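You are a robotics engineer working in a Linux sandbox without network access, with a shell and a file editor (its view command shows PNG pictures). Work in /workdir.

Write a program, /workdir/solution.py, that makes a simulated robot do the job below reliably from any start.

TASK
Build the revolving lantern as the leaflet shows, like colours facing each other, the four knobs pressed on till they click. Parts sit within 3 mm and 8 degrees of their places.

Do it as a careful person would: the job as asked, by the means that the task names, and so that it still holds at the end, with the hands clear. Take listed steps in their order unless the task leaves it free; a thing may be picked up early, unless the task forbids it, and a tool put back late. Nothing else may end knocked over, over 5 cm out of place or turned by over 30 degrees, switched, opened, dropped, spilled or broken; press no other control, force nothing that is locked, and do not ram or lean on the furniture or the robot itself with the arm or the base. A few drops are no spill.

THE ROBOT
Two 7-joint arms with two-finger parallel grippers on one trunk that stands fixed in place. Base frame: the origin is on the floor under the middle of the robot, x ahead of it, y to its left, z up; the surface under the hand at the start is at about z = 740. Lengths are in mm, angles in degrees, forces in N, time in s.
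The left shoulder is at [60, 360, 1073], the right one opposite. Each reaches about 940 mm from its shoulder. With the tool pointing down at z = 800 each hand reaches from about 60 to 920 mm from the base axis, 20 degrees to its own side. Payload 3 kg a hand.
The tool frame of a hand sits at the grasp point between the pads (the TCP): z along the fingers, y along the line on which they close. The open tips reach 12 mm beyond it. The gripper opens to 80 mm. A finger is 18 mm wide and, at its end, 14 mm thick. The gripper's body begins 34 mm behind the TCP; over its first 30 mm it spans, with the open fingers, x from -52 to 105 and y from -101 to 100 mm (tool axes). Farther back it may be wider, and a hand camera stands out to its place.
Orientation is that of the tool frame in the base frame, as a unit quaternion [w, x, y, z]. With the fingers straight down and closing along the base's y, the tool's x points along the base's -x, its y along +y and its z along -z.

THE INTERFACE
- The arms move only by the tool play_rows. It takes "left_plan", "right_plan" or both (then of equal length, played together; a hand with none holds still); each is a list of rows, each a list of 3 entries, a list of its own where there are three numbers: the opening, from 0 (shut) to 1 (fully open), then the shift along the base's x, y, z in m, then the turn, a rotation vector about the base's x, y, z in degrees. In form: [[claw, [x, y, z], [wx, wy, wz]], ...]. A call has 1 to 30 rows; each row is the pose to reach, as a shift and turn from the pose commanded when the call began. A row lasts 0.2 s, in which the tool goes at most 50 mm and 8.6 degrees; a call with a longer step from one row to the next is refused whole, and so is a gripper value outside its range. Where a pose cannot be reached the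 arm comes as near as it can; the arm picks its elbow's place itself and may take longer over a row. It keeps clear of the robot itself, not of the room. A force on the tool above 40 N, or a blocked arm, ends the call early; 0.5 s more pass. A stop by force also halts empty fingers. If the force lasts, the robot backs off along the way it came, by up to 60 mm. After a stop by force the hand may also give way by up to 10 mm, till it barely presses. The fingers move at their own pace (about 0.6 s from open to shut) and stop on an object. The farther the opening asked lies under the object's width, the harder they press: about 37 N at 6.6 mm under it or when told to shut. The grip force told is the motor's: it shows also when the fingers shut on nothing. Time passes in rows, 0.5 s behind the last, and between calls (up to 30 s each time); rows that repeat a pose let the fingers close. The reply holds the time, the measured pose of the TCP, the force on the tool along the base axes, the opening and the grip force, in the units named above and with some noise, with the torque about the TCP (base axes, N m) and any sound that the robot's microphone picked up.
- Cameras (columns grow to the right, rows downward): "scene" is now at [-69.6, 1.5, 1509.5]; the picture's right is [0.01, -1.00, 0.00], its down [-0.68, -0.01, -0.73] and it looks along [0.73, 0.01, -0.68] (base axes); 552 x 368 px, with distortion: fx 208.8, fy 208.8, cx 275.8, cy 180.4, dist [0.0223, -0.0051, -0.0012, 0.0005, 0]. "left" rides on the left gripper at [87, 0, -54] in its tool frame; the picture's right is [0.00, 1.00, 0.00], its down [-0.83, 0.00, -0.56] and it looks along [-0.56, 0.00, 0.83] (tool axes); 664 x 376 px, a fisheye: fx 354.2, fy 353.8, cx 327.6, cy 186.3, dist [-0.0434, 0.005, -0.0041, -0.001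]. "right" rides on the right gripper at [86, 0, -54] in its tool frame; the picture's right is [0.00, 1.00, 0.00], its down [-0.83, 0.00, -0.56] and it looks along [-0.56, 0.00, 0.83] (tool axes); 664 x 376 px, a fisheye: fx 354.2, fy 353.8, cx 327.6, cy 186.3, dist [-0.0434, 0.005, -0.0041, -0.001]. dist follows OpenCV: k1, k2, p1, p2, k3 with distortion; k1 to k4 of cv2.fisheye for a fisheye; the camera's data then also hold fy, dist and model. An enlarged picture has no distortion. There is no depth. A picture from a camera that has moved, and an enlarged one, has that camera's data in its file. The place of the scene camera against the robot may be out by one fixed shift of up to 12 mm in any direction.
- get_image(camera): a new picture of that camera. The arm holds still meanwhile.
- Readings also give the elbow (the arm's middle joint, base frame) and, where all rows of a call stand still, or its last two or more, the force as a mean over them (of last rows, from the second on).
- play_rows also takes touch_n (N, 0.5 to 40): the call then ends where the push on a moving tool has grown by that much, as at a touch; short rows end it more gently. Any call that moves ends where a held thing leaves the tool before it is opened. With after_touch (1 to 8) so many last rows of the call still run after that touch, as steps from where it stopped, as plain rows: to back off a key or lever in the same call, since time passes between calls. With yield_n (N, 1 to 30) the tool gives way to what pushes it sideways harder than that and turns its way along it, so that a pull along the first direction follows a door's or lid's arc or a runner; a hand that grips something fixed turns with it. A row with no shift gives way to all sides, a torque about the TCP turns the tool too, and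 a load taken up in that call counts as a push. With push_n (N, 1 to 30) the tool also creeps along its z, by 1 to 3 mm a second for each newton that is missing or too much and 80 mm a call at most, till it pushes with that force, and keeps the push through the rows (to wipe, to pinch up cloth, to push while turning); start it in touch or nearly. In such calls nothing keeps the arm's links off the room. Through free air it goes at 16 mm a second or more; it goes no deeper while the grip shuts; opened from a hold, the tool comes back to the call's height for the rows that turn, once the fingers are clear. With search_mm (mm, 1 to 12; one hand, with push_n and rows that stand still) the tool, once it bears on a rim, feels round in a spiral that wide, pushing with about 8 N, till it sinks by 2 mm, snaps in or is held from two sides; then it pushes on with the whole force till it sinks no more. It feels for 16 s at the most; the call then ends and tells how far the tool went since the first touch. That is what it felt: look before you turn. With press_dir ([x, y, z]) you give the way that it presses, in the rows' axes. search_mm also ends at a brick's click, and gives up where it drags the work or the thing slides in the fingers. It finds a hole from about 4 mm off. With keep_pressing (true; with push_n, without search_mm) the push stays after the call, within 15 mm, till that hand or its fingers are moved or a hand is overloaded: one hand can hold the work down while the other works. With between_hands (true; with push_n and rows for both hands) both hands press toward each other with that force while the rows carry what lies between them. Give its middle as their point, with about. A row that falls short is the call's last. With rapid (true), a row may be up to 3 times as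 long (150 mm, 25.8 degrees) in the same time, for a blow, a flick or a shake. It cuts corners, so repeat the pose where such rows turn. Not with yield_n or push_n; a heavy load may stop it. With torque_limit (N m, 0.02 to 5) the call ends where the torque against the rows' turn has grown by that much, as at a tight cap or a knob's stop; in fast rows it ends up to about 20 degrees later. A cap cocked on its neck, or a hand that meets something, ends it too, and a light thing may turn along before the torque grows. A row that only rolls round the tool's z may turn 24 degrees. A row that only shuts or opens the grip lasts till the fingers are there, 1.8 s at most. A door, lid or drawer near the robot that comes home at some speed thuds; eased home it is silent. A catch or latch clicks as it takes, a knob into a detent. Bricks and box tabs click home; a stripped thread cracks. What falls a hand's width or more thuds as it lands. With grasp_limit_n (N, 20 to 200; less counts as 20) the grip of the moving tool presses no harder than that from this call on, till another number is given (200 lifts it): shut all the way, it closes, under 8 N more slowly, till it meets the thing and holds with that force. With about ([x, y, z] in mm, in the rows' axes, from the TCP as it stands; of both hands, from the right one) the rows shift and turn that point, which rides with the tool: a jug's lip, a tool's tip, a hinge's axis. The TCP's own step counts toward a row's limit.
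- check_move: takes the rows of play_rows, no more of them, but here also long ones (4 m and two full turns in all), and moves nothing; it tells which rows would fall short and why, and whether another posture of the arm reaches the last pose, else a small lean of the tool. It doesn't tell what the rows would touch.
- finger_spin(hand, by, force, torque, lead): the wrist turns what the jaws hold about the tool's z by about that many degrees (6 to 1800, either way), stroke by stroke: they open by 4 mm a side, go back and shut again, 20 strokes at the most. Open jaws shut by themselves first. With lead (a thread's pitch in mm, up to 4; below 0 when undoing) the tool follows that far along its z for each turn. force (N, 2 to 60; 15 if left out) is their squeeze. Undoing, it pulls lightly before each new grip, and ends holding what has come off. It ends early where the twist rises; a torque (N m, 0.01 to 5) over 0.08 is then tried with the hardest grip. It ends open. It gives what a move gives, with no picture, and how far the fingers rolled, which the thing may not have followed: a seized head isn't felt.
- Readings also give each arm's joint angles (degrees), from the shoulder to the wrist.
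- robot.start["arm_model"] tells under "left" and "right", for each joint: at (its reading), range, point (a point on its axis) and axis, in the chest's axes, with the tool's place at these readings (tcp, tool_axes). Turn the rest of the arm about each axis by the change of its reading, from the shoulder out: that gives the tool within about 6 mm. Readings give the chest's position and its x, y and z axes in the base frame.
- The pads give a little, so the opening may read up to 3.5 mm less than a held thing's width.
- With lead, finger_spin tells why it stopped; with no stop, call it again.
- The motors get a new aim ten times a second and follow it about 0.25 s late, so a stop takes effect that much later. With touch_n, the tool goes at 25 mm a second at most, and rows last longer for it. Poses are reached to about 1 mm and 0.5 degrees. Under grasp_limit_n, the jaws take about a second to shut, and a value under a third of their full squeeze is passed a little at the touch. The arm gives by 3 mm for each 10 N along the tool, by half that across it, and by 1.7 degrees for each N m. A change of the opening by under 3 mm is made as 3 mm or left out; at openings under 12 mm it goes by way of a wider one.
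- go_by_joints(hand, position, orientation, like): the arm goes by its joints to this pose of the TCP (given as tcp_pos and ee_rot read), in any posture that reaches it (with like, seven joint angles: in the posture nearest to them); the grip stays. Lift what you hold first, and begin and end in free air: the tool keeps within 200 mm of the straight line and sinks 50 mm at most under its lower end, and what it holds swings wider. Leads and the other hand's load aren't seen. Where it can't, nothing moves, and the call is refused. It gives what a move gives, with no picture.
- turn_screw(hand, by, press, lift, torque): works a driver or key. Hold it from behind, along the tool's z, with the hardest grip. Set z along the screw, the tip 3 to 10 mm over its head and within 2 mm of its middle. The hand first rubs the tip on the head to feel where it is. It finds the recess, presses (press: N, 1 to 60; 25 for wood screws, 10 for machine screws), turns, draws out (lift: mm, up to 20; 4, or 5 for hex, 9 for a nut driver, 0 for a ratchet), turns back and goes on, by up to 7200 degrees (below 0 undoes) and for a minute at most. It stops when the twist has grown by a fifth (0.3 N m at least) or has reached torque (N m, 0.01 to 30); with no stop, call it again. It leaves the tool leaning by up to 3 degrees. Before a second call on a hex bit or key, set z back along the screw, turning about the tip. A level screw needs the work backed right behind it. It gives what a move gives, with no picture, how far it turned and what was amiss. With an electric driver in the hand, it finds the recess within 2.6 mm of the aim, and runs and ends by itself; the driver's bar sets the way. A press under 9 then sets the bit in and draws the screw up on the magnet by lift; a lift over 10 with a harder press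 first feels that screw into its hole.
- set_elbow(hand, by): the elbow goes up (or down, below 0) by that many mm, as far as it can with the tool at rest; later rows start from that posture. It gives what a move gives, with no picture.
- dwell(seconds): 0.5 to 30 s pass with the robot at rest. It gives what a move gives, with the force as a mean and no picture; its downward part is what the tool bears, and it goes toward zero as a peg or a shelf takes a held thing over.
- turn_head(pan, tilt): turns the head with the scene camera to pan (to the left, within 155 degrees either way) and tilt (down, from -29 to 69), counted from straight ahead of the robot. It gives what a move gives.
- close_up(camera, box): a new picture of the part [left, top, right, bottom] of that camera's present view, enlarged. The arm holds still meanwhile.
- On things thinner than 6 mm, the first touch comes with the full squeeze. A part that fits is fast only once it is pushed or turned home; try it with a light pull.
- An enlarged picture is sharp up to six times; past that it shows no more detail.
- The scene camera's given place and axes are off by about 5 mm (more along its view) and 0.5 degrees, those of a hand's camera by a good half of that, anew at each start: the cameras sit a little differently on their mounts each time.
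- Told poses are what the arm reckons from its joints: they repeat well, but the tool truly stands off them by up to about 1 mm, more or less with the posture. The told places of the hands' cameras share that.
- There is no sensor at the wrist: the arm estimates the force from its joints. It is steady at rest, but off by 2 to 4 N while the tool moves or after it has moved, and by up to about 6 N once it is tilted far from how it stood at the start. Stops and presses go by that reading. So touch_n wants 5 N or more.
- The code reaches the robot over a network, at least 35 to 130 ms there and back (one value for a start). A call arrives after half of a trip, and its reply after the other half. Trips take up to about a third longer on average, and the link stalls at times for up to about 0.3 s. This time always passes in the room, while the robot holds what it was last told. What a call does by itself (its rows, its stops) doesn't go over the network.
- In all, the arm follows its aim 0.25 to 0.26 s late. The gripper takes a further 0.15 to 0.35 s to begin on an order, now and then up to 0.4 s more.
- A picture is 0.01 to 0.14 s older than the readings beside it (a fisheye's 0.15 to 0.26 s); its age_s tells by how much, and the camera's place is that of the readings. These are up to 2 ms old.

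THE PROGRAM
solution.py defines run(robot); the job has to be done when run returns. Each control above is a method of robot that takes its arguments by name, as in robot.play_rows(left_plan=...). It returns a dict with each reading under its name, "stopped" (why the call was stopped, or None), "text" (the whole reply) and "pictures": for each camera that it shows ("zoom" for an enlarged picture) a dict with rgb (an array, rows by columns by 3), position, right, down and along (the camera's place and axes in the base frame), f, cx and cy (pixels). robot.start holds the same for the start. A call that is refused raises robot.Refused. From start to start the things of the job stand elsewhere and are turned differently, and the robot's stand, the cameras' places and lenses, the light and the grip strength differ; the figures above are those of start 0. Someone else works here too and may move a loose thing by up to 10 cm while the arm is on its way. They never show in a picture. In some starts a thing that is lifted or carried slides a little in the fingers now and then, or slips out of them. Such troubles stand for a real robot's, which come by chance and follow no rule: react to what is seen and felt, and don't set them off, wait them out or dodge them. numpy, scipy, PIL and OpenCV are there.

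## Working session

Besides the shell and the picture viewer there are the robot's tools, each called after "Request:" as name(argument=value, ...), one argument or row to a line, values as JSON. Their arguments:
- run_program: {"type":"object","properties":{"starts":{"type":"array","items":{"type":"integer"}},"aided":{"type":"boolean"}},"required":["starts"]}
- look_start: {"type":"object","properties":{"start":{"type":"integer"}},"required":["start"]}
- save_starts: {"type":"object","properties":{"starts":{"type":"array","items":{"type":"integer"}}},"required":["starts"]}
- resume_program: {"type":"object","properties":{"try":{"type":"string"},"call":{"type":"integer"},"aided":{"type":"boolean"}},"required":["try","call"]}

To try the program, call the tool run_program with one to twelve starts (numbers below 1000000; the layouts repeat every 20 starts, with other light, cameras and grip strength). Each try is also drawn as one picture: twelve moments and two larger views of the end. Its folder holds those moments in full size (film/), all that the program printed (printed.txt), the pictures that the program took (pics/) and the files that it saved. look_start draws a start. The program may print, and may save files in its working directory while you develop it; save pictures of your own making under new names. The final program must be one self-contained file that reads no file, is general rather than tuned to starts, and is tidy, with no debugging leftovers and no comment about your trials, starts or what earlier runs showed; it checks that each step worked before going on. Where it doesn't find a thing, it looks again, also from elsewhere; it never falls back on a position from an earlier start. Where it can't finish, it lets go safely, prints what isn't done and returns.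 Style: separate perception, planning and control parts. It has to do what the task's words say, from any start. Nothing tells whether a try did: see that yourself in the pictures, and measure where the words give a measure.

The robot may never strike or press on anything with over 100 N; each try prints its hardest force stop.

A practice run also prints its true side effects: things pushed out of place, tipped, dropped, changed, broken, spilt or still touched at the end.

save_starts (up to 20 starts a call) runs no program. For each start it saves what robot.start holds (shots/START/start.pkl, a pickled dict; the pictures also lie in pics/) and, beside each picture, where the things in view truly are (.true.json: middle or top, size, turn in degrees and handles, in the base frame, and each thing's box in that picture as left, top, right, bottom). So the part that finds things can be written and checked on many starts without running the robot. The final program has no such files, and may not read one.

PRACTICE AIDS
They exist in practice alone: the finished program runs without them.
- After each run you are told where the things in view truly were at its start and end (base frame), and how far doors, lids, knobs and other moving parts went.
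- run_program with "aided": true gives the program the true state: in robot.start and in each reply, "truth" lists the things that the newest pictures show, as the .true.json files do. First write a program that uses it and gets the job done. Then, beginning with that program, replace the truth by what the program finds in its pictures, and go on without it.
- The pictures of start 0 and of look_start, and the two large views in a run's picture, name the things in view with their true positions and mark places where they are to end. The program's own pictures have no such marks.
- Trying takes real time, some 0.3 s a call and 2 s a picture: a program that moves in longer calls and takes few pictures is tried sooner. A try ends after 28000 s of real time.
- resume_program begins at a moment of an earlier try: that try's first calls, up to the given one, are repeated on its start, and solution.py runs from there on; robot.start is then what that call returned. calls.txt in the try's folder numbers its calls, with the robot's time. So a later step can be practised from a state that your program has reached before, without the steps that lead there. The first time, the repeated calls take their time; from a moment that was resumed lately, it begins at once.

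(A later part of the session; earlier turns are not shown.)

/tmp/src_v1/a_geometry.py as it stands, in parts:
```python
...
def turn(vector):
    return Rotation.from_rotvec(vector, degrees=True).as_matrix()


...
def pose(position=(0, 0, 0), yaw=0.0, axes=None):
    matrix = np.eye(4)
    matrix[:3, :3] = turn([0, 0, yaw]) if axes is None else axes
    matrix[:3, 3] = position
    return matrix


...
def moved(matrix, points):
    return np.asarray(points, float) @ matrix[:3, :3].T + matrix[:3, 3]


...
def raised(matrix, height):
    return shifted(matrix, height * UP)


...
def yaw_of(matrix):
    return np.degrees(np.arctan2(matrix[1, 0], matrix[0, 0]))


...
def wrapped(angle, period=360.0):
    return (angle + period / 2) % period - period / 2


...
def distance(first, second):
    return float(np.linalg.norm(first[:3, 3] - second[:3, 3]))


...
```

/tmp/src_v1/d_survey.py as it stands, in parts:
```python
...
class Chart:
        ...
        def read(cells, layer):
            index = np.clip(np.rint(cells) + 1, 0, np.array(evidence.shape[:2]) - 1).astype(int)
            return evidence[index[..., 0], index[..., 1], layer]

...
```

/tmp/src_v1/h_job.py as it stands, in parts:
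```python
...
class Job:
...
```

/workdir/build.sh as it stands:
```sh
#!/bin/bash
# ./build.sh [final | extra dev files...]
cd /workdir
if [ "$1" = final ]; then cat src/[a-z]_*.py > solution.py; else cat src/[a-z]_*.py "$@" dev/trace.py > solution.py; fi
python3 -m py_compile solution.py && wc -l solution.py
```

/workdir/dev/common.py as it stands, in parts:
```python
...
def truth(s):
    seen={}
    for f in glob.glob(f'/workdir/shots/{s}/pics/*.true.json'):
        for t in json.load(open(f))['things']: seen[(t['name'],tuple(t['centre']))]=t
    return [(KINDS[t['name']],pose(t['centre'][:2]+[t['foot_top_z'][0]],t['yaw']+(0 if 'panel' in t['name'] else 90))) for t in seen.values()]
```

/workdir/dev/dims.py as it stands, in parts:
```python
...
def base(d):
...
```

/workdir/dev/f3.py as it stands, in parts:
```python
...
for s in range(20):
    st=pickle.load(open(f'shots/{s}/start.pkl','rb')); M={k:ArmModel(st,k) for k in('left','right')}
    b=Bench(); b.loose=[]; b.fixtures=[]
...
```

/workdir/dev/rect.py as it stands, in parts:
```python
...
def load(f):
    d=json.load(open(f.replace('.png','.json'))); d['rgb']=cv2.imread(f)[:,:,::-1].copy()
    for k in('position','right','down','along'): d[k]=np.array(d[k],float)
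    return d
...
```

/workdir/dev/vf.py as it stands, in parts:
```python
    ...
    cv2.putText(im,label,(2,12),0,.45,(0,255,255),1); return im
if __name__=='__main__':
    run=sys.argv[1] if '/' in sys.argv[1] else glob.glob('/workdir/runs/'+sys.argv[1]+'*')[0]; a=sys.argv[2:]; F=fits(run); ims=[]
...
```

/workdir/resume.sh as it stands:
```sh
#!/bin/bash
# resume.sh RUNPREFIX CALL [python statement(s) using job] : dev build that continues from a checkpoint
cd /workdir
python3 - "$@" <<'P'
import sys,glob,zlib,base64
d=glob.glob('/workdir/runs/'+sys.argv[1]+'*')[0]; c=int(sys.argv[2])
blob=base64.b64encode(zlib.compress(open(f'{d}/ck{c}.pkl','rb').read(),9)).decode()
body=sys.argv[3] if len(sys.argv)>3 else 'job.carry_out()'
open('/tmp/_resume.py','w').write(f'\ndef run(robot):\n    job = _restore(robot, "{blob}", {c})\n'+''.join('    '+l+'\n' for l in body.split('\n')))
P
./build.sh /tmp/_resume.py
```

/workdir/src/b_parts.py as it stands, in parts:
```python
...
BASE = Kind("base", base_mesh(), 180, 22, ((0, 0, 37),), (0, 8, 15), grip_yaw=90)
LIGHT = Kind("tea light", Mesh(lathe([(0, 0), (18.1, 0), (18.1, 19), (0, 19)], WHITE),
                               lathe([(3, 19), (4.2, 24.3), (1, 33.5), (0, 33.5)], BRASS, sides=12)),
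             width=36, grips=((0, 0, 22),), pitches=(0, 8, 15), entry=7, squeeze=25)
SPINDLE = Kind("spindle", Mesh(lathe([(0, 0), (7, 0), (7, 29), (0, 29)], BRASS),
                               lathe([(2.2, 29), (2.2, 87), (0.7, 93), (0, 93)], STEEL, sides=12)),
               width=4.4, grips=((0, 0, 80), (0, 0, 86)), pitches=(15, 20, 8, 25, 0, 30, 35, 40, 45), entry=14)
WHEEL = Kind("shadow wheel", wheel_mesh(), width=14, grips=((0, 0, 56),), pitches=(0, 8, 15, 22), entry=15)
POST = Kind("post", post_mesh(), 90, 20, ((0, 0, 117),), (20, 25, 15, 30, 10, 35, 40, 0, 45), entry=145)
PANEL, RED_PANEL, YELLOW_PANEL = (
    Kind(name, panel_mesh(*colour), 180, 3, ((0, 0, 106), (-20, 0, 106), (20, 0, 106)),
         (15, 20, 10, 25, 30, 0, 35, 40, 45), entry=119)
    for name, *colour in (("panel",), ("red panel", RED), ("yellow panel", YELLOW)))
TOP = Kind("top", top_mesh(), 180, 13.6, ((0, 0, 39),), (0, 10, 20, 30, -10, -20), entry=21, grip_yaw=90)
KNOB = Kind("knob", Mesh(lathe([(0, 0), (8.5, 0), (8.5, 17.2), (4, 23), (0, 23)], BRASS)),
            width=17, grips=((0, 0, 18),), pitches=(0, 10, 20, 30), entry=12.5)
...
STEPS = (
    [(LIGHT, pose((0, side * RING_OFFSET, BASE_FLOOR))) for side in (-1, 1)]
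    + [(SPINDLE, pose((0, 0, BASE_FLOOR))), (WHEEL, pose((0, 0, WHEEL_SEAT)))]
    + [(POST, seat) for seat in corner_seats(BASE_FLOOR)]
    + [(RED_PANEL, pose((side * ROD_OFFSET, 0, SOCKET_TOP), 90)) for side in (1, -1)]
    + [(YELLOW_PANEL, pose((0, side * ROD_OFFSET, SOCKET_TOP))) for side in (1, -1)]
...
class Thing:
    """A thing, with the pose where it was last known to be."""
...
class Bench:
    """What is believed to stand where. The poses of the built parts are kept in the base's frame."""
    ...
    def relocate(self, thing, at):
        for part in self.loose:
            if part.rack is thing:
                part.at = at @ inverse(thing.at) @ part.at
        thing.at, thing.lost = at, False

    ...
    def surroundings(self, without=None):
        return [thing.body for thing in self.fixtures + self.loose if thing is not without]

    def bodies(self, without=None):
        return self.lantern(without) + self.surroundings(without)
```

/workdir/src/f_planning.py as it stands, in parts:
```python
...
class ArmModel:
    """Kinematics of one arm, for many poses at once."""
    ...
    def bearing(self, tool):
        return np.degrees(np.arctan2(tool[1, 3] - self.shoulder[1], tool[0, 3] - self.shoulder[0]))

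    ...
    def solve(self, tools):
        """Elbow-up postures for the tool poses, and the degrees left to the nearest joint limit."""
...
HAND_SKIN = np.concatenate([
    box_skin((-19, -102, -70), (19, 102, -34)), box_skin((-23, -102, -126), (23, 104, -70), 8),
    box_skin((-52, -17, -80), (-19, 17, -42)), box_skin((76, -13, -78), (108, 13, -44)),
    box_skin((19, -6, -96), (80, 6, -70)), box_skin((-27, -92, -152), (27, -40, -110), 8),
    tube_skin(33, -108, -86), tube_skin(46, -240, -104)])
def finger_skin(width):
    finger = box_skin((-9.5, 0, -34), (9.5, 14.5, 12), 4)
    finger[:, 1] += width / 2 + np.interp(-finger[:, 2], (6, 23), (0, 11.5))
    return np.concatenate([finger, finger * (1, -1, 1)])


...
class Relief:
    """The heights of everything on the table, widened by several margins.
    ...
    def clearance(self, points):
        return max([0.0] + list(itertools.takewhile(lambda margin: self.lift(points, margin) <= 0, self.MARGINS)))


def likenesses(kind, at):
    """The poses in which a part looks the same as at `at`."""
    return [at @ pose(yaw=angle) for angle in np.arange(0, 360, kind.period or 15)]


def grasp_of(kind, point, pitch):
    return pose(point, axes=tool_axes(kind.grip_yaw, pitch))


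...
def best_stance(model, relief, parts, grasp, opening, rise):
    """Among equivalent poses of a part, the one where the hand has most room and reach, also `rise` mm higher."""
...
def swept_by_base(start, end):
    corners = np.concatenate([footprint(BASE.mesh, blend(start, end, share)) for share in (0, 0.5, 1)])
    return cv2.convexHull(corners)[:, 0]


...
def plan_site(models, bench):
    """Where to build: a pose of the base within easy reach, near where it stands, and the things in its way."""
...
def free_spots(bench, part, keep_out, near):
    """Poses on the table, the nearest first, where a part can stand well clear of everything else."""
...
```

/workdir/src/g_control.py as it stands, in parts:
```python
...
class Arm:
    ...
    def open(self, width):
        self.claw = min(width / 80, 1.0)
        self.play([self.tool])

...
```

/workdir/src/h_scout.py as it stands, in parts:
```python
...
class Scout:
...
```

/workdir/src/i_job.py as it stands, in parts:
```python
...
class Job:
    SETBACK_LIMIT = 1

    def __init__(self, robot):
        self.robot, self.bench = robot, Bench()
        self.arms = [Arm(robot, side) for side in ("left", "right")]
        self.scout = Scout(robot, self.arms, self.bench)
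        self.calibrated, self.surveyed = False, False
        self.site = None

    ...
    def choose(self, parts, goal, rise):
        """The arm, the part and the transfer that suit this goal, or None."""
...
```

```bash
cd /workdir; ./lg 015 "STOP" | cut -c1-240 | head -34
```

```text
  #189 L n17 c0.00 (0.0 0.0 -24.7) touch=7.0 > (739.4 9.5 863.0) w14.0 F(-1 -1 3) STOP 17
 #190 L n1 c0.30 (0.0 0.0 0.0) > (738.2 9.7 862.7) w24.1 F(-0 -2 1)
 #191 L n5 c0.30 (0.0 0.0 32.0) > (738.4 9.5 894.8) w24.1 F(0 -1 -0)
 F11 lantern [24, 25] sup 0.73 d (0.2 0.2 0.0 0.0 0.0 -0.1) [737.4 9.1 740.0|-0.6 t0.0]
 F12 lantern [24] sup 0.69 d (0 0.0 0.3 0.0 0.0 0) [737.4 9.1 740.3|-0.6 t0.0]
 F13 lantern [25] sup 0.80 d (-0.5 -0.1 0.3 0.0 0.0 0.1) [736.9 8.9 740.3|-0.5 t0.1]
 F14 shadow wheel [24, 25] sup 0.74 d (0.2 0.1 -0.4 0.4 -0.3 0) [737.7 9.2 807.6|-105.6 t0.5]
== CK 193 built 4 t0
add post [65.0 65.0 22.0|0.0 t0.0]
 pick left post[857.6 278.3 752.0|-21.6 t0.0] T(pitch 25 g[  0.   0. 117.] ease 0.69/0.54)
  #194 L n15 c0.38 (61.5 138.0 37.7) > (800.2 148.4 932.4) w30.2 F(-2 -2 1)
  #195 L n14 c0.38 (52.0 116.5 2.4) > (851.7 265.0 935.0) w30.2 F(-0 -1 2)
  F15 post [28] sup 0.59 d (-2.0 -0.7 0.0 -0.1 -0.2 -0.4) [855.6 277.5 752.0|68.0 t0.2]
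  #197 L n3 c0.38 (3.5 12.8 0.0) > (855.4 277.9 934.9) w30.2 F(-1 -2 3)
  #198 L n4 c0.38 (0.0 0.0 -66.0) touch=7.0 > (855.2 277.8 868.7) w30.2 F(-0 -2 2)
  #199 L n2 c0.00 (0.0 0.0 0.0) grasp=200.0 > (855.3 277.8 868.7) w20.2 F(-0 -2 2)
  #200 L n8 c0.00 (-0.2 0.1 70.0) > (855.3 277.4 939.4) w0.0 F(-2 -2 2) STOP 8
  WHY stopped in row 8 (left hand): the held thing left the tool; the commanded pose is now the measured one |  axes: [[1.0, 0.0, 0.0001], [0.0, 1.0, 0.0], [-0.0001, 0.0, 1.0]] head pan, tilt: [4.0, 42.0] stopped in row 8 (left hand): the h
  SETBACK the post slipped out of the left hand
#201 L n16 c0.00 (-425.3 262.6 140.6) > (429.3 539.9 1080.2) w0.0 F(1 -2 0)
#202 R n11 c1.00 (-170.2 -299.0 -2.5) > (429.6 -520.5 1080.1) w79.6 F(-0 2 0)
cpu 3 wall 66
```

```bash
cd /workdir; sed -i 's/SETBACK_LIMIT = 1/SETBACK_LIMIT = 3/' src/i_job.py; head -3 runs/015_start0/calls.txt; tail -2 runs/015_start0/calls.txt; ./resume.sh 015 193
```

```text
1 1.1 s turn_head
2 1.2 s get_image
3 2.6 s play_rows
201 363.0 s play_rows
202 365.9 s play_rows
1857 solution.py
```

Request:
resume_program(
  try="015_start0",
  call=193,
)

```text
start 0: the program ran to its end; ended at 394 s after 26 calls; force stops 0; side effects: none; picture: runs/016_start0/film.png
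truly, at the start (base frame, mm): lantern base middle [743.0, 8.0, 824.0], turned -90.0 degrees; lantern post middle [916.0, 427.0, 814.0], turned -112.0 degrees; lantern panel middle [869.0, -161.0, 808.0], turned -20.0 degrees; lantern post middle [896.0, 377.0, 814.0], turned -112.0 degrees; lantern panel middle [852.0, -209.0, 808.0], turned -20.0 degrees; lantern post middle [876.0, 327.0, 814.0], turned -112.0 degrees; lantern panel middle [837.0, -251.0, 808.0], turned -20.0 degrees; lantern post middle [856.0, 277.0, 814.0], turned -112.0 degrees; lantern panel middle [819.0, -300.0, 808.0], turned -20.0 degrees; tea light middle [636.0, 271.0, 757.0], turned -93.0 degrees; tea light middle [686.0, 369.0, 757.0], turned -106.0 degrees; lantern spindle middle [836.0, 227.0, 798.0], turned -112.0 degrees; shadow wheel middle [721.0, 254.0, 771.0], turned -94.0 degrees; lantern top middle [649.0, -246.0, 762.0], turned -106.0 degrees; lantern knob middle [554.0, 84.0, 751.0], turned -127.0 degrees; lantern knob middle [624.0, 14.0, 751.0], turned -101.0 degrees
truly, at the end (base frame, mm): lantern base middle [738.0, 9.0, 824.0], turned -90.0 degrees; lantern post middle [917.0, 428.0, 814.0], turned -112.0 degrees; lantern panel middle [869.0, -161.0, 808.0], turned -20.0 degrees; lantern post middle [896.0, 377.0, 814.0], turned -112.0 degrees; lantern panel middle [852.0, -209.0, 808.0], turned -20.0 degrees; lantern post middle [876.0, 327.0, 814.0], turned -112.0 degrees; lantern panel middle [837.0, -251.0, 808.0], turned -20.0 degrees; lantern post middle [803.0, 73.0, 824.0], turned 89.0 degrees; lantern panel middle [819.0, -300.0, 808.0], turned -20.0 degrees; tea light middle [737.0, -27.0, 779.0], turned -168.0 degrees; tea light middle [738.0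, 44.0, 779.0], turned -16.0 degrees; lantern spindle middle [738.0, 9.0, 808.0], turned -136.0 degrees; shadow wheel middle [738.0, 9.0, 838.0], turned 177.0 degrees; lantern top middle [649.0, -246.0, 762.0], turned -106.0 degrees; lantern knob middle [554.0, 84.0, 751.0], turned -127.0 degrees; lantern knob middle [580.0, -20.0, 751.0], turned -71.0 degrees
Setback: no grasp serves for the post
Setback: no grasp serves for the post
Setback: no grasp serves for the post
calls 26 cpu 7 wall 66
```

```bash
cd /workdir; cat >> dev/common.py <<'E'
def load_ck(run,call=None):
    d=glob.glob('/workdir/runs/'+run+'*')[0]
    if call is None: call=max(int(f.split('ck')[-1][:-4]) for f in glob.glob(d+'/ck*.pkl'))
    class U(pickle.Unpickler):
        def persistent_load(s,p):
            if p=='robot': return None
            if isinstance(p,str): return globals()[p]
            c=globals()[p[0]]; o=s.seen.setdefault(p[1],c.__new__(c))
            if p[2] is not None: vars(o).update(p[2])
            return o
    u=U(open(f'{d}/ck{call}.pkl','rb')); u.seen={}; return u.load()
E
./lg 016 "insert" 22 | grep -v "lantern \[" | cut -c1-130; python3 - <<'E'
exec(open('/workdir/dev/common.py').read())
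j=load_ck('016'); b=j.bench; R=Relief(b.bodies()); m=j.arms[0].model
goal=b.base.at@STEPS[5][1]
for p in (15,20,25,30,35,40,45):
    g=grasp_of(POST,POST.grips[0],p); T=[l@g for l in likenesses(POST,goal)]
    q,sp=m.solve(T); q2,sp2=m.solve([raised(t,157) for t in T])
    print(p,sp.round(),sp2.round(),[R.clearance(moved(t,np.concatenate([HAND_SKIN,finger_skin(30)]))) for t in T],q2[0].round())
E
```

```text
 insert left [65.0 65.0 22.0|-90.0 t0.0]
  #201 L n17 c0.00 (-31.3 -122.7 97.6) > (824.3 155.5 1037.1) w20.2 F(-1 -1 2)
  #202 L n12 c0.00 (-21.1 -82.7 -3.9) > (803.1 73.8 1032.8) w20.2 F(1 -2 -1)
  F5 post [10, 11] sup 0.78 d (-0.6 0.3 -0.3 -0.2 0.1 1.0) [803.2 73.9 915.5|-89.4 t0.4]
  #205 L n3 c0.00 (0 -1.1 -4.5) > (803.3 72.2 1028.8) w20.2 F(0 -3 -1)
  #206 L n2 c0.00 (-0.2 0.5 0.0) > (803.3 72.3 1028.7) w20.2 F(0 -3 -1)
  #207 L n2 c0.00 (-0.2 0.4 0.0) > (802.4 73.2 1028.4) w20.2 F(2 -2 -0)
  #208 L n2 c0.00 (0.7 -0.5 0.0) > (803.5 73.3 1028.3) w20.2 F(2 -2 -0)
  #209 L n23 c0.00 (0.0 0.0 -155.0) touch=7.0 > (803.4 72.8 879.6) w20.2 F(0 -2 2) STOP 22
 #210 L n1 c0.38 (0.0 0.0 0.0) > (803.4 72.8 879.6) w29.9 F(1 -2 1)
 #211 L n6 c0.38 (0.0 0.0 53.7) > (803.5 72.8 932.6) w29.9 F(1 -2 -3)
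 F9 post [19, 20] sup 0.87 d (-0.2 -0.4 0.2 -0.1 0.1 -0.2) [802.5 72.6 762.2|-90.7 t0.2]
== CK 213 built 5 t0
add post [65.0 -65.0 22.0|0.0 t0.0]
 SETBACK no grasp serves for the post
== CK 213 built 5 t0
15 [ -9. -99. -99. -99.] [-99. -99. -99. -99.] [6.0, 6.0, 6.0, 4.5] [32. 53. -2. 51. -6. 69. 32.]
20 [  7. -99. -99. -99.] [ -7. -99. -99. -99.] [1.5, 9.0, 9.0, 1.5] [32. 60. -2. 35. -9. 68. 33.]
25 [ 15. -99. -99. -99.] [  9. -99. -99. -99.] [0.0, 6.0, 9.0, 0.0] [ 32.  52.  -2.  51. -14.  56.  37.]
30 [ 20. -99. -99. -99.] [ 17. -99. -99. -99.] [0.0, 9.0, 9.0, 0.0] [ 32.  49.  -2.  59. -19.  48.  41.]
35 [ 24. -99. -99.  -5.] [ 23. -99. -99. -99.] [0.0, 4.5, 9.0, 0.0] [ 32.  46.  -2.  65. -25.  41.  46.]
40 [ 26. -99. -99.   0.] [ 27. -99. -99.  -7.] [0.0, 0.0, 9.0, 0.0] [ 32.  45.  -2.  69. -33.  35.  53.]
45 [ 27. -99. -99.   3.] [ 30. -99. -99.   0.] [0.0, 0.0, 9.0, 0.0] [ 32.  44.  -2.  72. -42.  30.  61.]
```

```bash
cd /workdir; cat > dev/f4.py <<'E'
exec(open('/workdir/dev/common.py').read())
class R_:
    def __init__(s,st): s.start=st
def bench_of(s):
    b=Bench(); T=truth(s); get=lambda k:[at for kk,at in T if kk is k]
    b.base.at=pose(get(BASE)[0][:3,3],wrapped(yaw_of(get(BASE)[0]),180))
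    P=np.array([a[:3,3] for a in get(POST)]); yaw=wrapped(yaw_of(get(POST)[0]),90)
    sp=get(SPINDLE)[0][:3,3] if get(SPINDLE) else None
    d=P[np.argmax(P[:,1])]-P[np.argmin(P[:,1])]; yaw=np.degrees(np.arctan2(-d[0],d[1]))
    c=P.mean(0)-turn([0,0,yaw])@[0,27,0]; b.relocate(b.fixtures[0],pose((*c[:2],740),yaw))
    P=np.array([a[:3,3] for a in get(RED_PANEL)]); b.relocate(b.fixtures[1],pose((*P.mean(0)[:2],740),yaw_of(get(RED_PANEL)[0])))
    b.fixtures[2].at=pose((960,20,740))
    for k in (TOP,WHEEL,LIGHT,KNOB):
        A=get(k)
        for i,p in enumerate([p for p in b.loose if p.kind is k]): p.at=A[i] if i<len(A) else pose((560,-60+50*i,740))
    for i,p in enumerate([p for p in b.loose if p.kind is PANEL]): p.kind=(RED_PANEL,YELLOW_PANEL)[(i+s)%2]
    return b
def simulate(s,steps=range(17)):
    st=pickle.load(open(f'shots/{s}/start.pkl','rb')); j=Job.__new__(Job); j.bench=b=bench_of(s); j.arms=[Arm(R_(st),k) for k in('left','right')]
    j.scout=Scout.__new__(Scout); j.scout.bench=b; j.scout.arms=j.arms
    was=b.base.at; site,way=plan_site({a.side:a.model for a in j.arms},b); b.base.at=site
    for t in way: t.at=next(free_spots(b,t,[swept_by_base(was,site)],t.at[:2,3]))
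    out=f'{s:2d} ({was[0,3]:.0f},{was[1,3]:.0f},{yaw_of(was):.0f})->({site[0,3]:.0f},{site[1,3]:.0f}) r{yaw_of(b.fixtures[0].at):.0f}/{yaw_of(b.fixtures[1].at):.0f} '+''.join(t.kind.name[0] for t in way)
    for i,(kind,seat) in enumerate(STEPS):
        goal=site@seat; parts=sorted((p for p in b.loose if p.kind is kind),key=lambda p:distance(p.at,goal))
        c=j.choose(parts,goal,kind.entry+12) if i in steps else None
        if i in steps: out+=' |'*(i in(2,4,8,12,13))+(' %s%d:%.1f'%(c[0].side[0],np.degrees(np.arctan2(c[2].grasp[:3,2]@turn([0,0,kind.grip_yaw])[:,0],-c[2].grasp[2,2])).round(),c[2].ease) if c else ' XXX')
        b.loose.remove(c[1] if c else parts[0]); b.built.append(Thing(kind,seat))
    return out.replace(':0.',':.')
if __name__=='__main__':
    from multiprocessing import Pool
    import functools
    for o in Pool(2).imap(functools.partial(simulate,steps=eval(sys.argv[1])),eval(sys.argv[2]) if len(sys.argv)>2 else range(20)): print(o,flush=True)
E
sed -i 's/((0, 0, 117),), (20, 25, 15, 30, 10, 35, 40, 0, 45), entry=145)/((0, 0, 117),), (20, 25, 15, 30, 10, 35, 40, 0, 45, -25, -35, -45), entry=145)/' src/b_parts.py; export OMP_NUM_THREADS=1 OPENBLAS_NUM_THREADS=1; time python3 dev/f4.py "range(2,13)"
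```

```text
 0 (743,8,0)->(723,-2) r-22/-20 k | l15:1.0 l0:1.0 | l20:.9 l-35:.5 l20:.6 l25:.6 | r25:.6 r15:1.0 r20:.9 r15:1.0 | r0:1.0
 1 (721,43,5)->(711,3) r6/-30  | l20:.5 l0:1.0 | l20:.6 l-25:.5 l20:.6 l20:1.0 | r25:.7 r15:1.0 r15:1.0 r15:1.0 | r0:1.0
 2 (741,18,-22)->(741,18) r15/-12  | l30:.1 l0:1.0 | l15:.6 l-35:.5 l20:.6 l20:1.0 | r20:.8 r15:1.0 r30:.5 r15:1.0 | r0:.7
 3 (765,55,9)->(705,-5) r2/-17  | l15:1.0 l0:1.0 | l20:.7 l-25:.8 l20:1.0 l20:1.0 | r20:.5 XXX r20:.7 r15:1.0 | r0:1.0
 4 (787,81,-3)->(707,51) r-12/-12 kk | l15:1.0 l0:1.0 | l20:1.0 l15:.6 l20:.6 l20:1.0 | r25:.7 r15:1.0 r15:1.0 r15:1.0 | r0:1.0
 5 (793,68,14)->(683,28) r14/31 kk | l20:.5 l0:1.0 | l20:.6 l15:.6 l20:1.0 l20:1.0 | r15:.5 r15:1.0 r15:1.0 r15:.6 | r0:1.0
 6 (721,20,-9)->(721,20) r6/19  | l20:.6 l0:1.0 | l30:.6 l-25:.5 l20:.6 l20:1.0 | r20:.7 r15:1.0 r15:1.0 r15:1.0 | r0:1.0
 7 (741,77,9)->(701,7) r5/4  | l15:1.0 l0:1.0 | l20:.6 l-25:.5 l20:1.0 l20:1.0 | r20:.4 r15:1.0 r15:1.0 r15:1.0 | r0:1.0
 8 (754,81,6)->(694,41) r0/-25 k | l15:1.0 l0:.6 | l20:.6 l15:.6 l20:.7 l20:1.0 | r25:.6 r15:1.0 r15:1.0 XXX | r0:1.0
 9 (781,27,18)->(691,-13) r15/-11 kk | l20:.5 l0:1.0 | l20:.6 l-25:.5 l20:1.0 l20:1.0 | r15:.6 r15:1.0 r15:1.0 r15:1.0 | r0:1.0
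10 (745,20,-6)->(725,20) r4/-7 k | l25:.6 l0:.6 | l25:.5 l-25:.5 l20:.6 l20:1.0 | r25:.7 r15:1.0 r15:1.0 r15:1.0 | r0:1.0
11 (740,22,-36)->(740,22) r-3/9  | l15:1.0 l0:1.0 | l-25:.5 l15:.6 l20:1.0 l20:1.0 | r15:1.0 r15:1.0 XXX r15:1.0 | r0:.7
12 (795,65,-13)->(715,65) r-12/4 kk | l15:1.0 l0:1.0 | l20:.6 l15:.6 l20:1.0 l20:1.0 | r25:.9 r15:1.0 r25:.7 r0:.2 | r0:.7
13 (795,65,-16)->(745,25) r-12/8 k | l15:1.0 l0:1.0 | l15:.6 l-25:.5 l20:.6 l20:.5 | r25:.6 XXX r25:.6 r15:1.0 | r10:1.0
14 (767,14,15)->(697,-6) r17/-1 k | l25:.2 l0:1.0 | l20:.6 l-25:.5 l20:.7 l20:1.0 | r20:.5 r15:1.0 r15:1.0 r15:1.0 | r0:1.0
15 (715,47,3)->(715,7) r-5/-32  | l15:1.0 l0:1.0 | l20:.7 l-25:.8 l20:1.0 l20:1.0 | r25:.6 r35:.1 r20:.6 r15:1.0 | r0:1.0
16 (798,51,-27)->(758,41) r1/-16  | l15:1.0 l0:1.0 | l-25:.5 l-25:.5 l20:1.0 l20:1.0 | r25:.7 r15:1.0 XXX r15:1.0 | r10:.9
17 (753,12,-6)->(733,2) r14/11 k | XXX l0:.6 | l15:.6 l-25:.5 l20:.6 l20:1.0 | r25:.7 XXX r15:1.0 r15:1.0 | r0:1.0
18 (789,60,19)->(679,20) r-6/-27 kkk | l15:1.0 l0:1.0 | l20:.8 l15:.6 l20:1.0 l20:1.0 | r20:.5 r15:1.0 r35:.3 r15:1.0 | r0:1.0
19 (751,20,32)->(641,10) r-1/3 kk | l15:1.0 l0:1.0 | l20:.6 l15:.6 l20:.6 l20:1.0 | r15:1.0 r15:1.0 r15:1.0 r15:1.0 | r0:1.0
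real	0m25.136s
user	0m46.700s
sys	0m1.267s
```

```bash
cd /workdir; sed -i 's/(15, 20, 10, 25, 30, 0, 35, 40, 45), entry=119)/(15, 20, 10, 25, 30, 0, -25, 35, -35, 40, -45), entry=119)/; s/pitches=(15, 20, 8, 25, 0, 30, 35, 40, 45), entry=14)/pitches=(15, 20, 8, 25, 0, 30, -25, -35, 35, -45, 40, 45), entry=14)/' src/b_parts.py; export OMP_NUM_THREADS=1 OPENBLAS_NUM_THREADS=1; python3 dev/f4.py "[2,8,9,10,11]" "[2,3,8,11,12,13,14,15,16,17,18]"; python3 dev/f4.py "[0,1,13,14,15,16]" "[0,3,11,19]"
```

```text
 2 (741,18,-22)->(741,18) r15/-12  | l30:.1 | r20:.8 r15:1.0 r30:.5 r15:1.0
 3 (765,55,9)->(705,-5) r2/-17  | l15:1.0 | r20:.5 XXX r20:.7 r15:1.0
 8 (754,81,6)->(694,41) r0/-25 k | l15:1.0 | r25:.6 r15:1.0 r15:1.0 XXX
11 (740,22,-36)->(740,22) r-3/9  | l15:1.0 | r15:1.0 r15:1.0 XXX r15:1.0
12 (795,65,-13)->(715,65) r-12/4 kk | l15:1.0 | r25:.9 r15:1.0 r-25:.2 r15:1.0
13 (795,65,-16)->(745,25) r-12/8 k | l15:1.0 | r25:.6 XXX r25:.6 r15:1.0
14 (767,14,15)->(697,-6) r17/-1 k | l25:.2 | r20:.5 r15:1.0 r15:1.0 r15:1.0
15 (715,47,3)->(715,7) r-5/-32  | l15:1.0 | r25:.6 r35:.1 r20:.6 r15:1.0
16 (798,51,-27)->(758,41) r1/-16  | l15:1.0 | r25:.7 r15:1.0 XXX r15:1.0
17 (753,12,-6)->(733,2) r14/11 k | XXX | r25:.7 XXX r15:1.0 r15:1.0
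18 (789,60,19)->(679,20) r-6/-27 kkk | l15:1.0 | r20:.5 r15:1.0 r35:.3 r15:1.0
 0 (743,8,0)->(723,-2) r-22/-20 k l8:.1 l8:.1 | r20:.6 r0:.6 r10:.1 l0:1.0
 3 (765,55,9)->(705,-5) r2/-17  l8:.1 XXX | l10:1.0 l20:.6 l10:.1 l0:1.0
11 (740,22,-36)->(740,22) r-3/9  l8:.1 l8:.1 | l20:.6 r0:1.0 l0:.5 l0:1.0
19 (751,20,32)->(641,10) r-1/3 kk r8:.1 l8:.1 | l0:1.0 l0:1.0 l0:1.0 l0:1.0
```

```bash
cd /workdir; cat > /tmp/t.py <<'E'
exec(open('/workdir/dev/f4.py').read().split("if __name__")[0])
def why(s,kind,side,pitches,grips=None):
    st=pickle.load(open(f'shots/{s}/start.pkl','rb')); m=ArmModel(st,side); b=bench_of(s)
    parts=[p for p in b.loose if p.kind in kind]
    for part in parts[-1:] if kind[0] is not LIGHT else parts:
        R=Relief(b.bodies(part)); print(s,part.kind.name,part.at[:3,3],'yaw %.0f bearing %.0f'%(yaw_of(part.at),m.bearing(part.at)),'dist %.0f'%np.linalg.norm(part.at[:2,3]-m.shoulder[:2]))
        for g in grips or part.kind.grips[:2]:
          o=[]
          for p in pitches:
            T=[l@grasp_of(part.kind,g,p) for l in likenesses(part.kind,part.at)]; sp=np.minimum(m.solve(T)[1],m.solve([raised(t,70) for t in T])[1]); k=sp.argmax()
            o.append('%d:%.0f/%.0f'%(p,sp[k],R.clearance(moved(T[k],np.concatenate([HAND_SKIN,finger_skin(part.kind.opening)])))))
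          print('  ',g,*o)
for s in (3,8,11,13,16,17): why(s,(RED_PANEL,YELLOW_PANEL),'right',(15,25,30,35,40,45,50,-35,-45))
why(17,(SPINDLE,),'left',(25,30,35,40,45,50,-35,-45))
why(3,(LIGHT,),'left',(0,8,15))
E
python3 /tmp/t.py
```

```text
3 red panel [ 889.3  -109.15  750.  ] yaw -17 bearing 17 dist 867
   (0, 0, 106) 15:-99/12 25:-3/12 30:7/9 35:12/9 40:15/4 45:17/0 50:18/0 -35:12/9 -45:17/0
   (-20, 0, 106) 15:-99/12 25:12/6 30:17/2 35:21/0 40:23/0 45:24/0 50:25/0 -35:-1/9 -45:9/0
8 yellow panel [889.18 -96.5  750.  ] yaw -25 bearing 18 dist 870
   (0, 0, 106) 15:-99/12 25:-99/12 30:-6/9 35:3/9 40:7/6 45:10/0 50:12/0 -35:3/9 -45:10/0
   (-20, 0, 106) 15:-99/12 25:1/12 30:8/9 35:13/9 40:15/6 45:17/0 50:19/0 -35:-99/9 -45:-1/0
11 red panel [ 829.49 -149.89  750.  ] yaw 9 bearing 15 dist 798
   (0, 0, 106) 15:32/12 25:41/6 30:45/3 35:39/0 40:32/0 45:24/0 50:17/0 -35:39/0 -45:24/0
   (-20, 0, 106) 15:39/3 25:48/0 30:44/0 35:36/0 40:29/0 45:21/0 50:14/0 -35:41/9 -45:27/0
13 red panel [ 828.23 -129.7   750.  ] yaw 8 bearing 17 dist 802
   (0, 0, 106) 15:30/12 25:40/12 30:43/9 35:40/9 40:33/6 45:25/0 50:19/0 -35:40/9 -45:25/0
   (-20, 0, 106) 15:37/12 25:46/12 30:45/9 35:38/9 40:30/6 45:23/0 50:16/0 -35:39/9 -45:29/0
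16 yellow panel [ 864.85 -165.79  750.  ] yaw -16 bearing 14 dist 828
   (0, 0, 106) 15:13/12 25:25/12 30:29/9 35:32/9 40:33/4 45:33/0 50:24/0 -35:32/9 -45:33/0
   (-20, 0, 106) 15:23/12 25:32/6 30:35/6 35:37/4 40:38/6 45:31/0 50:21/0 -35:25/9 -45:28/0
17 red panel [ 830.76 -164.57  750.  ] yaw 11 bearing 14 dist 795
   (0, 0, 106) 15:33/0 25:42/2 30:46/2 35:38/2 40:31/4 45:23/0 50:16/0 -35:37/2 -45:23/0
   (-20, 0, 106) 15:40/6 25:49/12 30:43/12 35:35/9 40:28/6 45:21/0 50:13/0 -35:37/0 -45:26/0
17 spindle [901.13 207.13 752.  ] yaw 14 bearing -10 dist 855
   (0, 0, 80) 25:15/0 30:21/0 35:25/0 40:28/0 45:30/0 50:27/0 -35:25/0 -45:29/0
   (0, 0, 86) 25:16/0 30:22/0 35:26/0 40:28/0 45:30/0 50:27/0 -35:25/0 -45:30/0
3 tea light [610. 184. 740.] yaw -8 bearing -18 dist 577
   (0, 0, 22) 0:53/18 8:58/0 15:61/0
3 tea light [645. 329. 740.] yaw 16 bearing -3 dist 586
   (0, 0, 22) 0:55/18 8:59/12 15:60/18
```

```bash
cd /workdir; cat > /tmp/t.py <<'E'
exec(open('/workdir/dev/f4.py').read().split("if __name__")[0])
# place clearance, independent of the layout
for i,ps in ((0,(0,4,8,12,16)),(1,(0,4,8,12,16)),(2,(0,15,25,30,35,40,45,-25,-35,-45)),(3,(0,8,15,22)),(8,None),(9,None),(10,None),(11,None)):
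    kind,seat=STEPS[i]; ps=ps or (0,10,15,20,25,30,35,40,-15,-25,-35,-45)
    for g in kind.grips:
        o=[]
        for p in ps:
            c=[]
            for yaw in (0,7,21):
                B=pose((700,0,740),yaw); R=Relief([(BASE.mesh,B)]+[(k.mesh,B@s) for k,s in STEPS[:i]])
                c.append(max(R.clearance(moved(l@grasp_of(kind,g,p),np.concatenate([HAND_SKIN,finger_skin(kind.opening)]))) for l in likenesses(kind,B@seat)))
            o.append('%d:%g'%(p,min(c)))
        print(i,kind.name,g,*o)
for s in (11,13,16,17):
    st=pickle.load(open(f'shots/{s}/start.pkl','rb')); m=ArmModel(st,'right'); b=bench_of(s)
    b.base.at=plan_site({k:ArmModel(st,k) for k in('left','right')},b)[0]
    for i in (8,9,10,11):
        kind,seat=STEPS[i]; R=Relief([b.base.body]+[(k.mesh,b.base.at@x) for k,x in STEPS[:i]]+b.surroundings())
        print(s,i,[(p,round(best_stance(m,R,likenesses(kind,b.base.at@seat),grasp_of(kind,kind.grips[0],p),16,131).ease,1)) for p in (0,15,25,35,-25,-35)].__repr__().replace('np.float64','').replace(' ','').replace('(','').replace(')',' '))
E
python3 /tmp/t.py
```

```text
0 tea light (0, 0, 22) 0:0 4:4.5 8:3 12:1.5 16:1.5
1 tea light (0, 0, 22) 0:0 4:4.5 8:3 12:1.5 16:1.5
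2 spindle (0, 0, 80) 0:18 15:18 25:4.5 30:0 35:0 40:0 45:0 -25:4.5 -35:0 -45:0
2 spindle (0, 0, 86) 0:18 15:18 25:6 30:3 35:0 40:0 45:0 -25:6 -35:0 -45:0
3 shadow wheel (0, 0, 56) 0:6 8:9 15:6 22:6
8 red panel (0, 0, 106) 0:12 10:12 15:12 20:9 25:9 30:6 35:4.5 40:0 -15:0 -25:0 -35:0 -45:0
8 red panel (-20, 0, 106) 0:18 10:12 15:9 20:6 25:4.5 30:0 35:0 40:0 -15:12 -25:6 -35:0 -45:0
8 red panel (20, 0, 106) 0:12 10:0 15:0 20:0 25:0 30:0 35:0 40:0 -15:0 -25:0 -35:0 -45:0
9 red panel (0, 0, 106) 0:12 10:12 15:12 20:9 25:9 30:6 35:4.5 40:0 -15:0 -25:0 -35:0 -45:0
9 red panel (-20, 0, 106) 0:18 10:12 15:9 20:6 25:4.5 30:0 35:0 40:0 -15:12 -25:6 -35:0 -45:0
9 red panel (20, 0, 106) 0:12 10:0 15:0 20:0 25:0 30:0 35:0 40:0 -15:0 -25:0 -35:0 -45:0
10 yellow panel (0, 0, 106) 0:12 10:12 15:12 20:9 25:9 30:6 35:4.5 40:0 -15:0 -25:0 -35:0 -45:0
10 yellow panel (-20, 0, 106) 0:18 10:12 15:9 20:6 25:4.5 30:0 35:0 40:0 -15:12 -25:6 -35:0 -45:0
10 yellow panel (20, 0, 106) 0:12 10:0 15:0 20:0 25:0 30:0 35:0 40:0 -15:0 -25:0 -35:0 -45:0
11 yellow panel (0, 0, 106) 0:12 10:12 15:12 20:9 25:9 30:6 35:4.5 40:0 -15:0 -25:0 -35:0 -45:0
11 yellow panel (-20, 0, 106) 0:18 10:12 15:9 20:6 25:4.5 30:0 35:0 40:0 -15:12 -25:6 -35:0 -45:0
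11 yellow panel (20, 0, 106) 0:12 10:0 15:0 20:0 25:0 30:0 35:0 40:0 -15:0 -25:0 -35:0 -45:0
11 8 [0,-9.0 ,15,1.0  ,25,1.0  ,35,0.3  ,-25,-0.4  ,-35,-0.4  ]
11 9 [0,1.0  ,15,1.0  ,25,1.0  ,35,0.3  ,-25,-0.4  ,-35,-0.4  ]
11 10 [0,-9.0 ,15,-9.0 ,25,-9.0 ,35,-9.0 ,-25,-9.0 ,-35,-9.0 ]
11 11 [0,1.0  ,15,1.0  ,25,1.0  ,35,0.3  ,-25,-0.3  ,-35,-0.3  ]
13 8 [0,-9.0 ,15,-9.0 ,25,0.6  ,35,0.3  ,-25,-0.4  ,-35,-0.4  ]
13 9 [0,1.0  ,15,1.0  ,25,1.0  ,35,0.3  ,-25,-9.0 ,-35,-9.0 ]
13 10 [0,-9.0 ,15,-9.0 ,25,0.6  ,35,0.3  ,-25,-0.4  ,-35,-0.4  ]
13 11 [0,1.0  ,15,1.0  ,25,1.0  ,35,0.3  ,-25,-0.4  ,-35,-0.4  ]
16 8 [0,-9.0 ,15,-9.0 ,25,0.7  ,35,0.1  ,-25,-9.0 ,-35,-9.0 ]
16 9 [0,0.7  ,15,1.0  ,25,1.0  ,35,0.3  ,-25,-0.4  ,-35,-0.4  ]
16 10 [0,-9.0 ,15,-9.0 ,25,-9.0 ,35,-9.0 ,-25,-9.0 ,-35,-9.0 ]
16 11 [0,1.0  ,15,1.0  ,25,1.0  ,35,0.3  ,-25,-0.3  ,-35,-0.3  ]
17 8 [0,-9.0 ,15,-9.0 ,25,0.7  ,35,0.3  ,-25,-0.3  ,-35,-0.3  ]
17 9 [0,1.0  ,15,1.0  ,25,1.0  ,35,0.3  ,-25,-0.3  ,-35,-0.3  ]
17 10 [0,-9.0 ,15,1.0  ,25,1.0  ,35,0.3  ,-25,-0.4  ,-35,-0.4  ]
17 11 [0,1.0  ,15,1.0  ,25,1.0  ,35,0.3  ,-25,-0.4  ,-35,-0.4  ]
```

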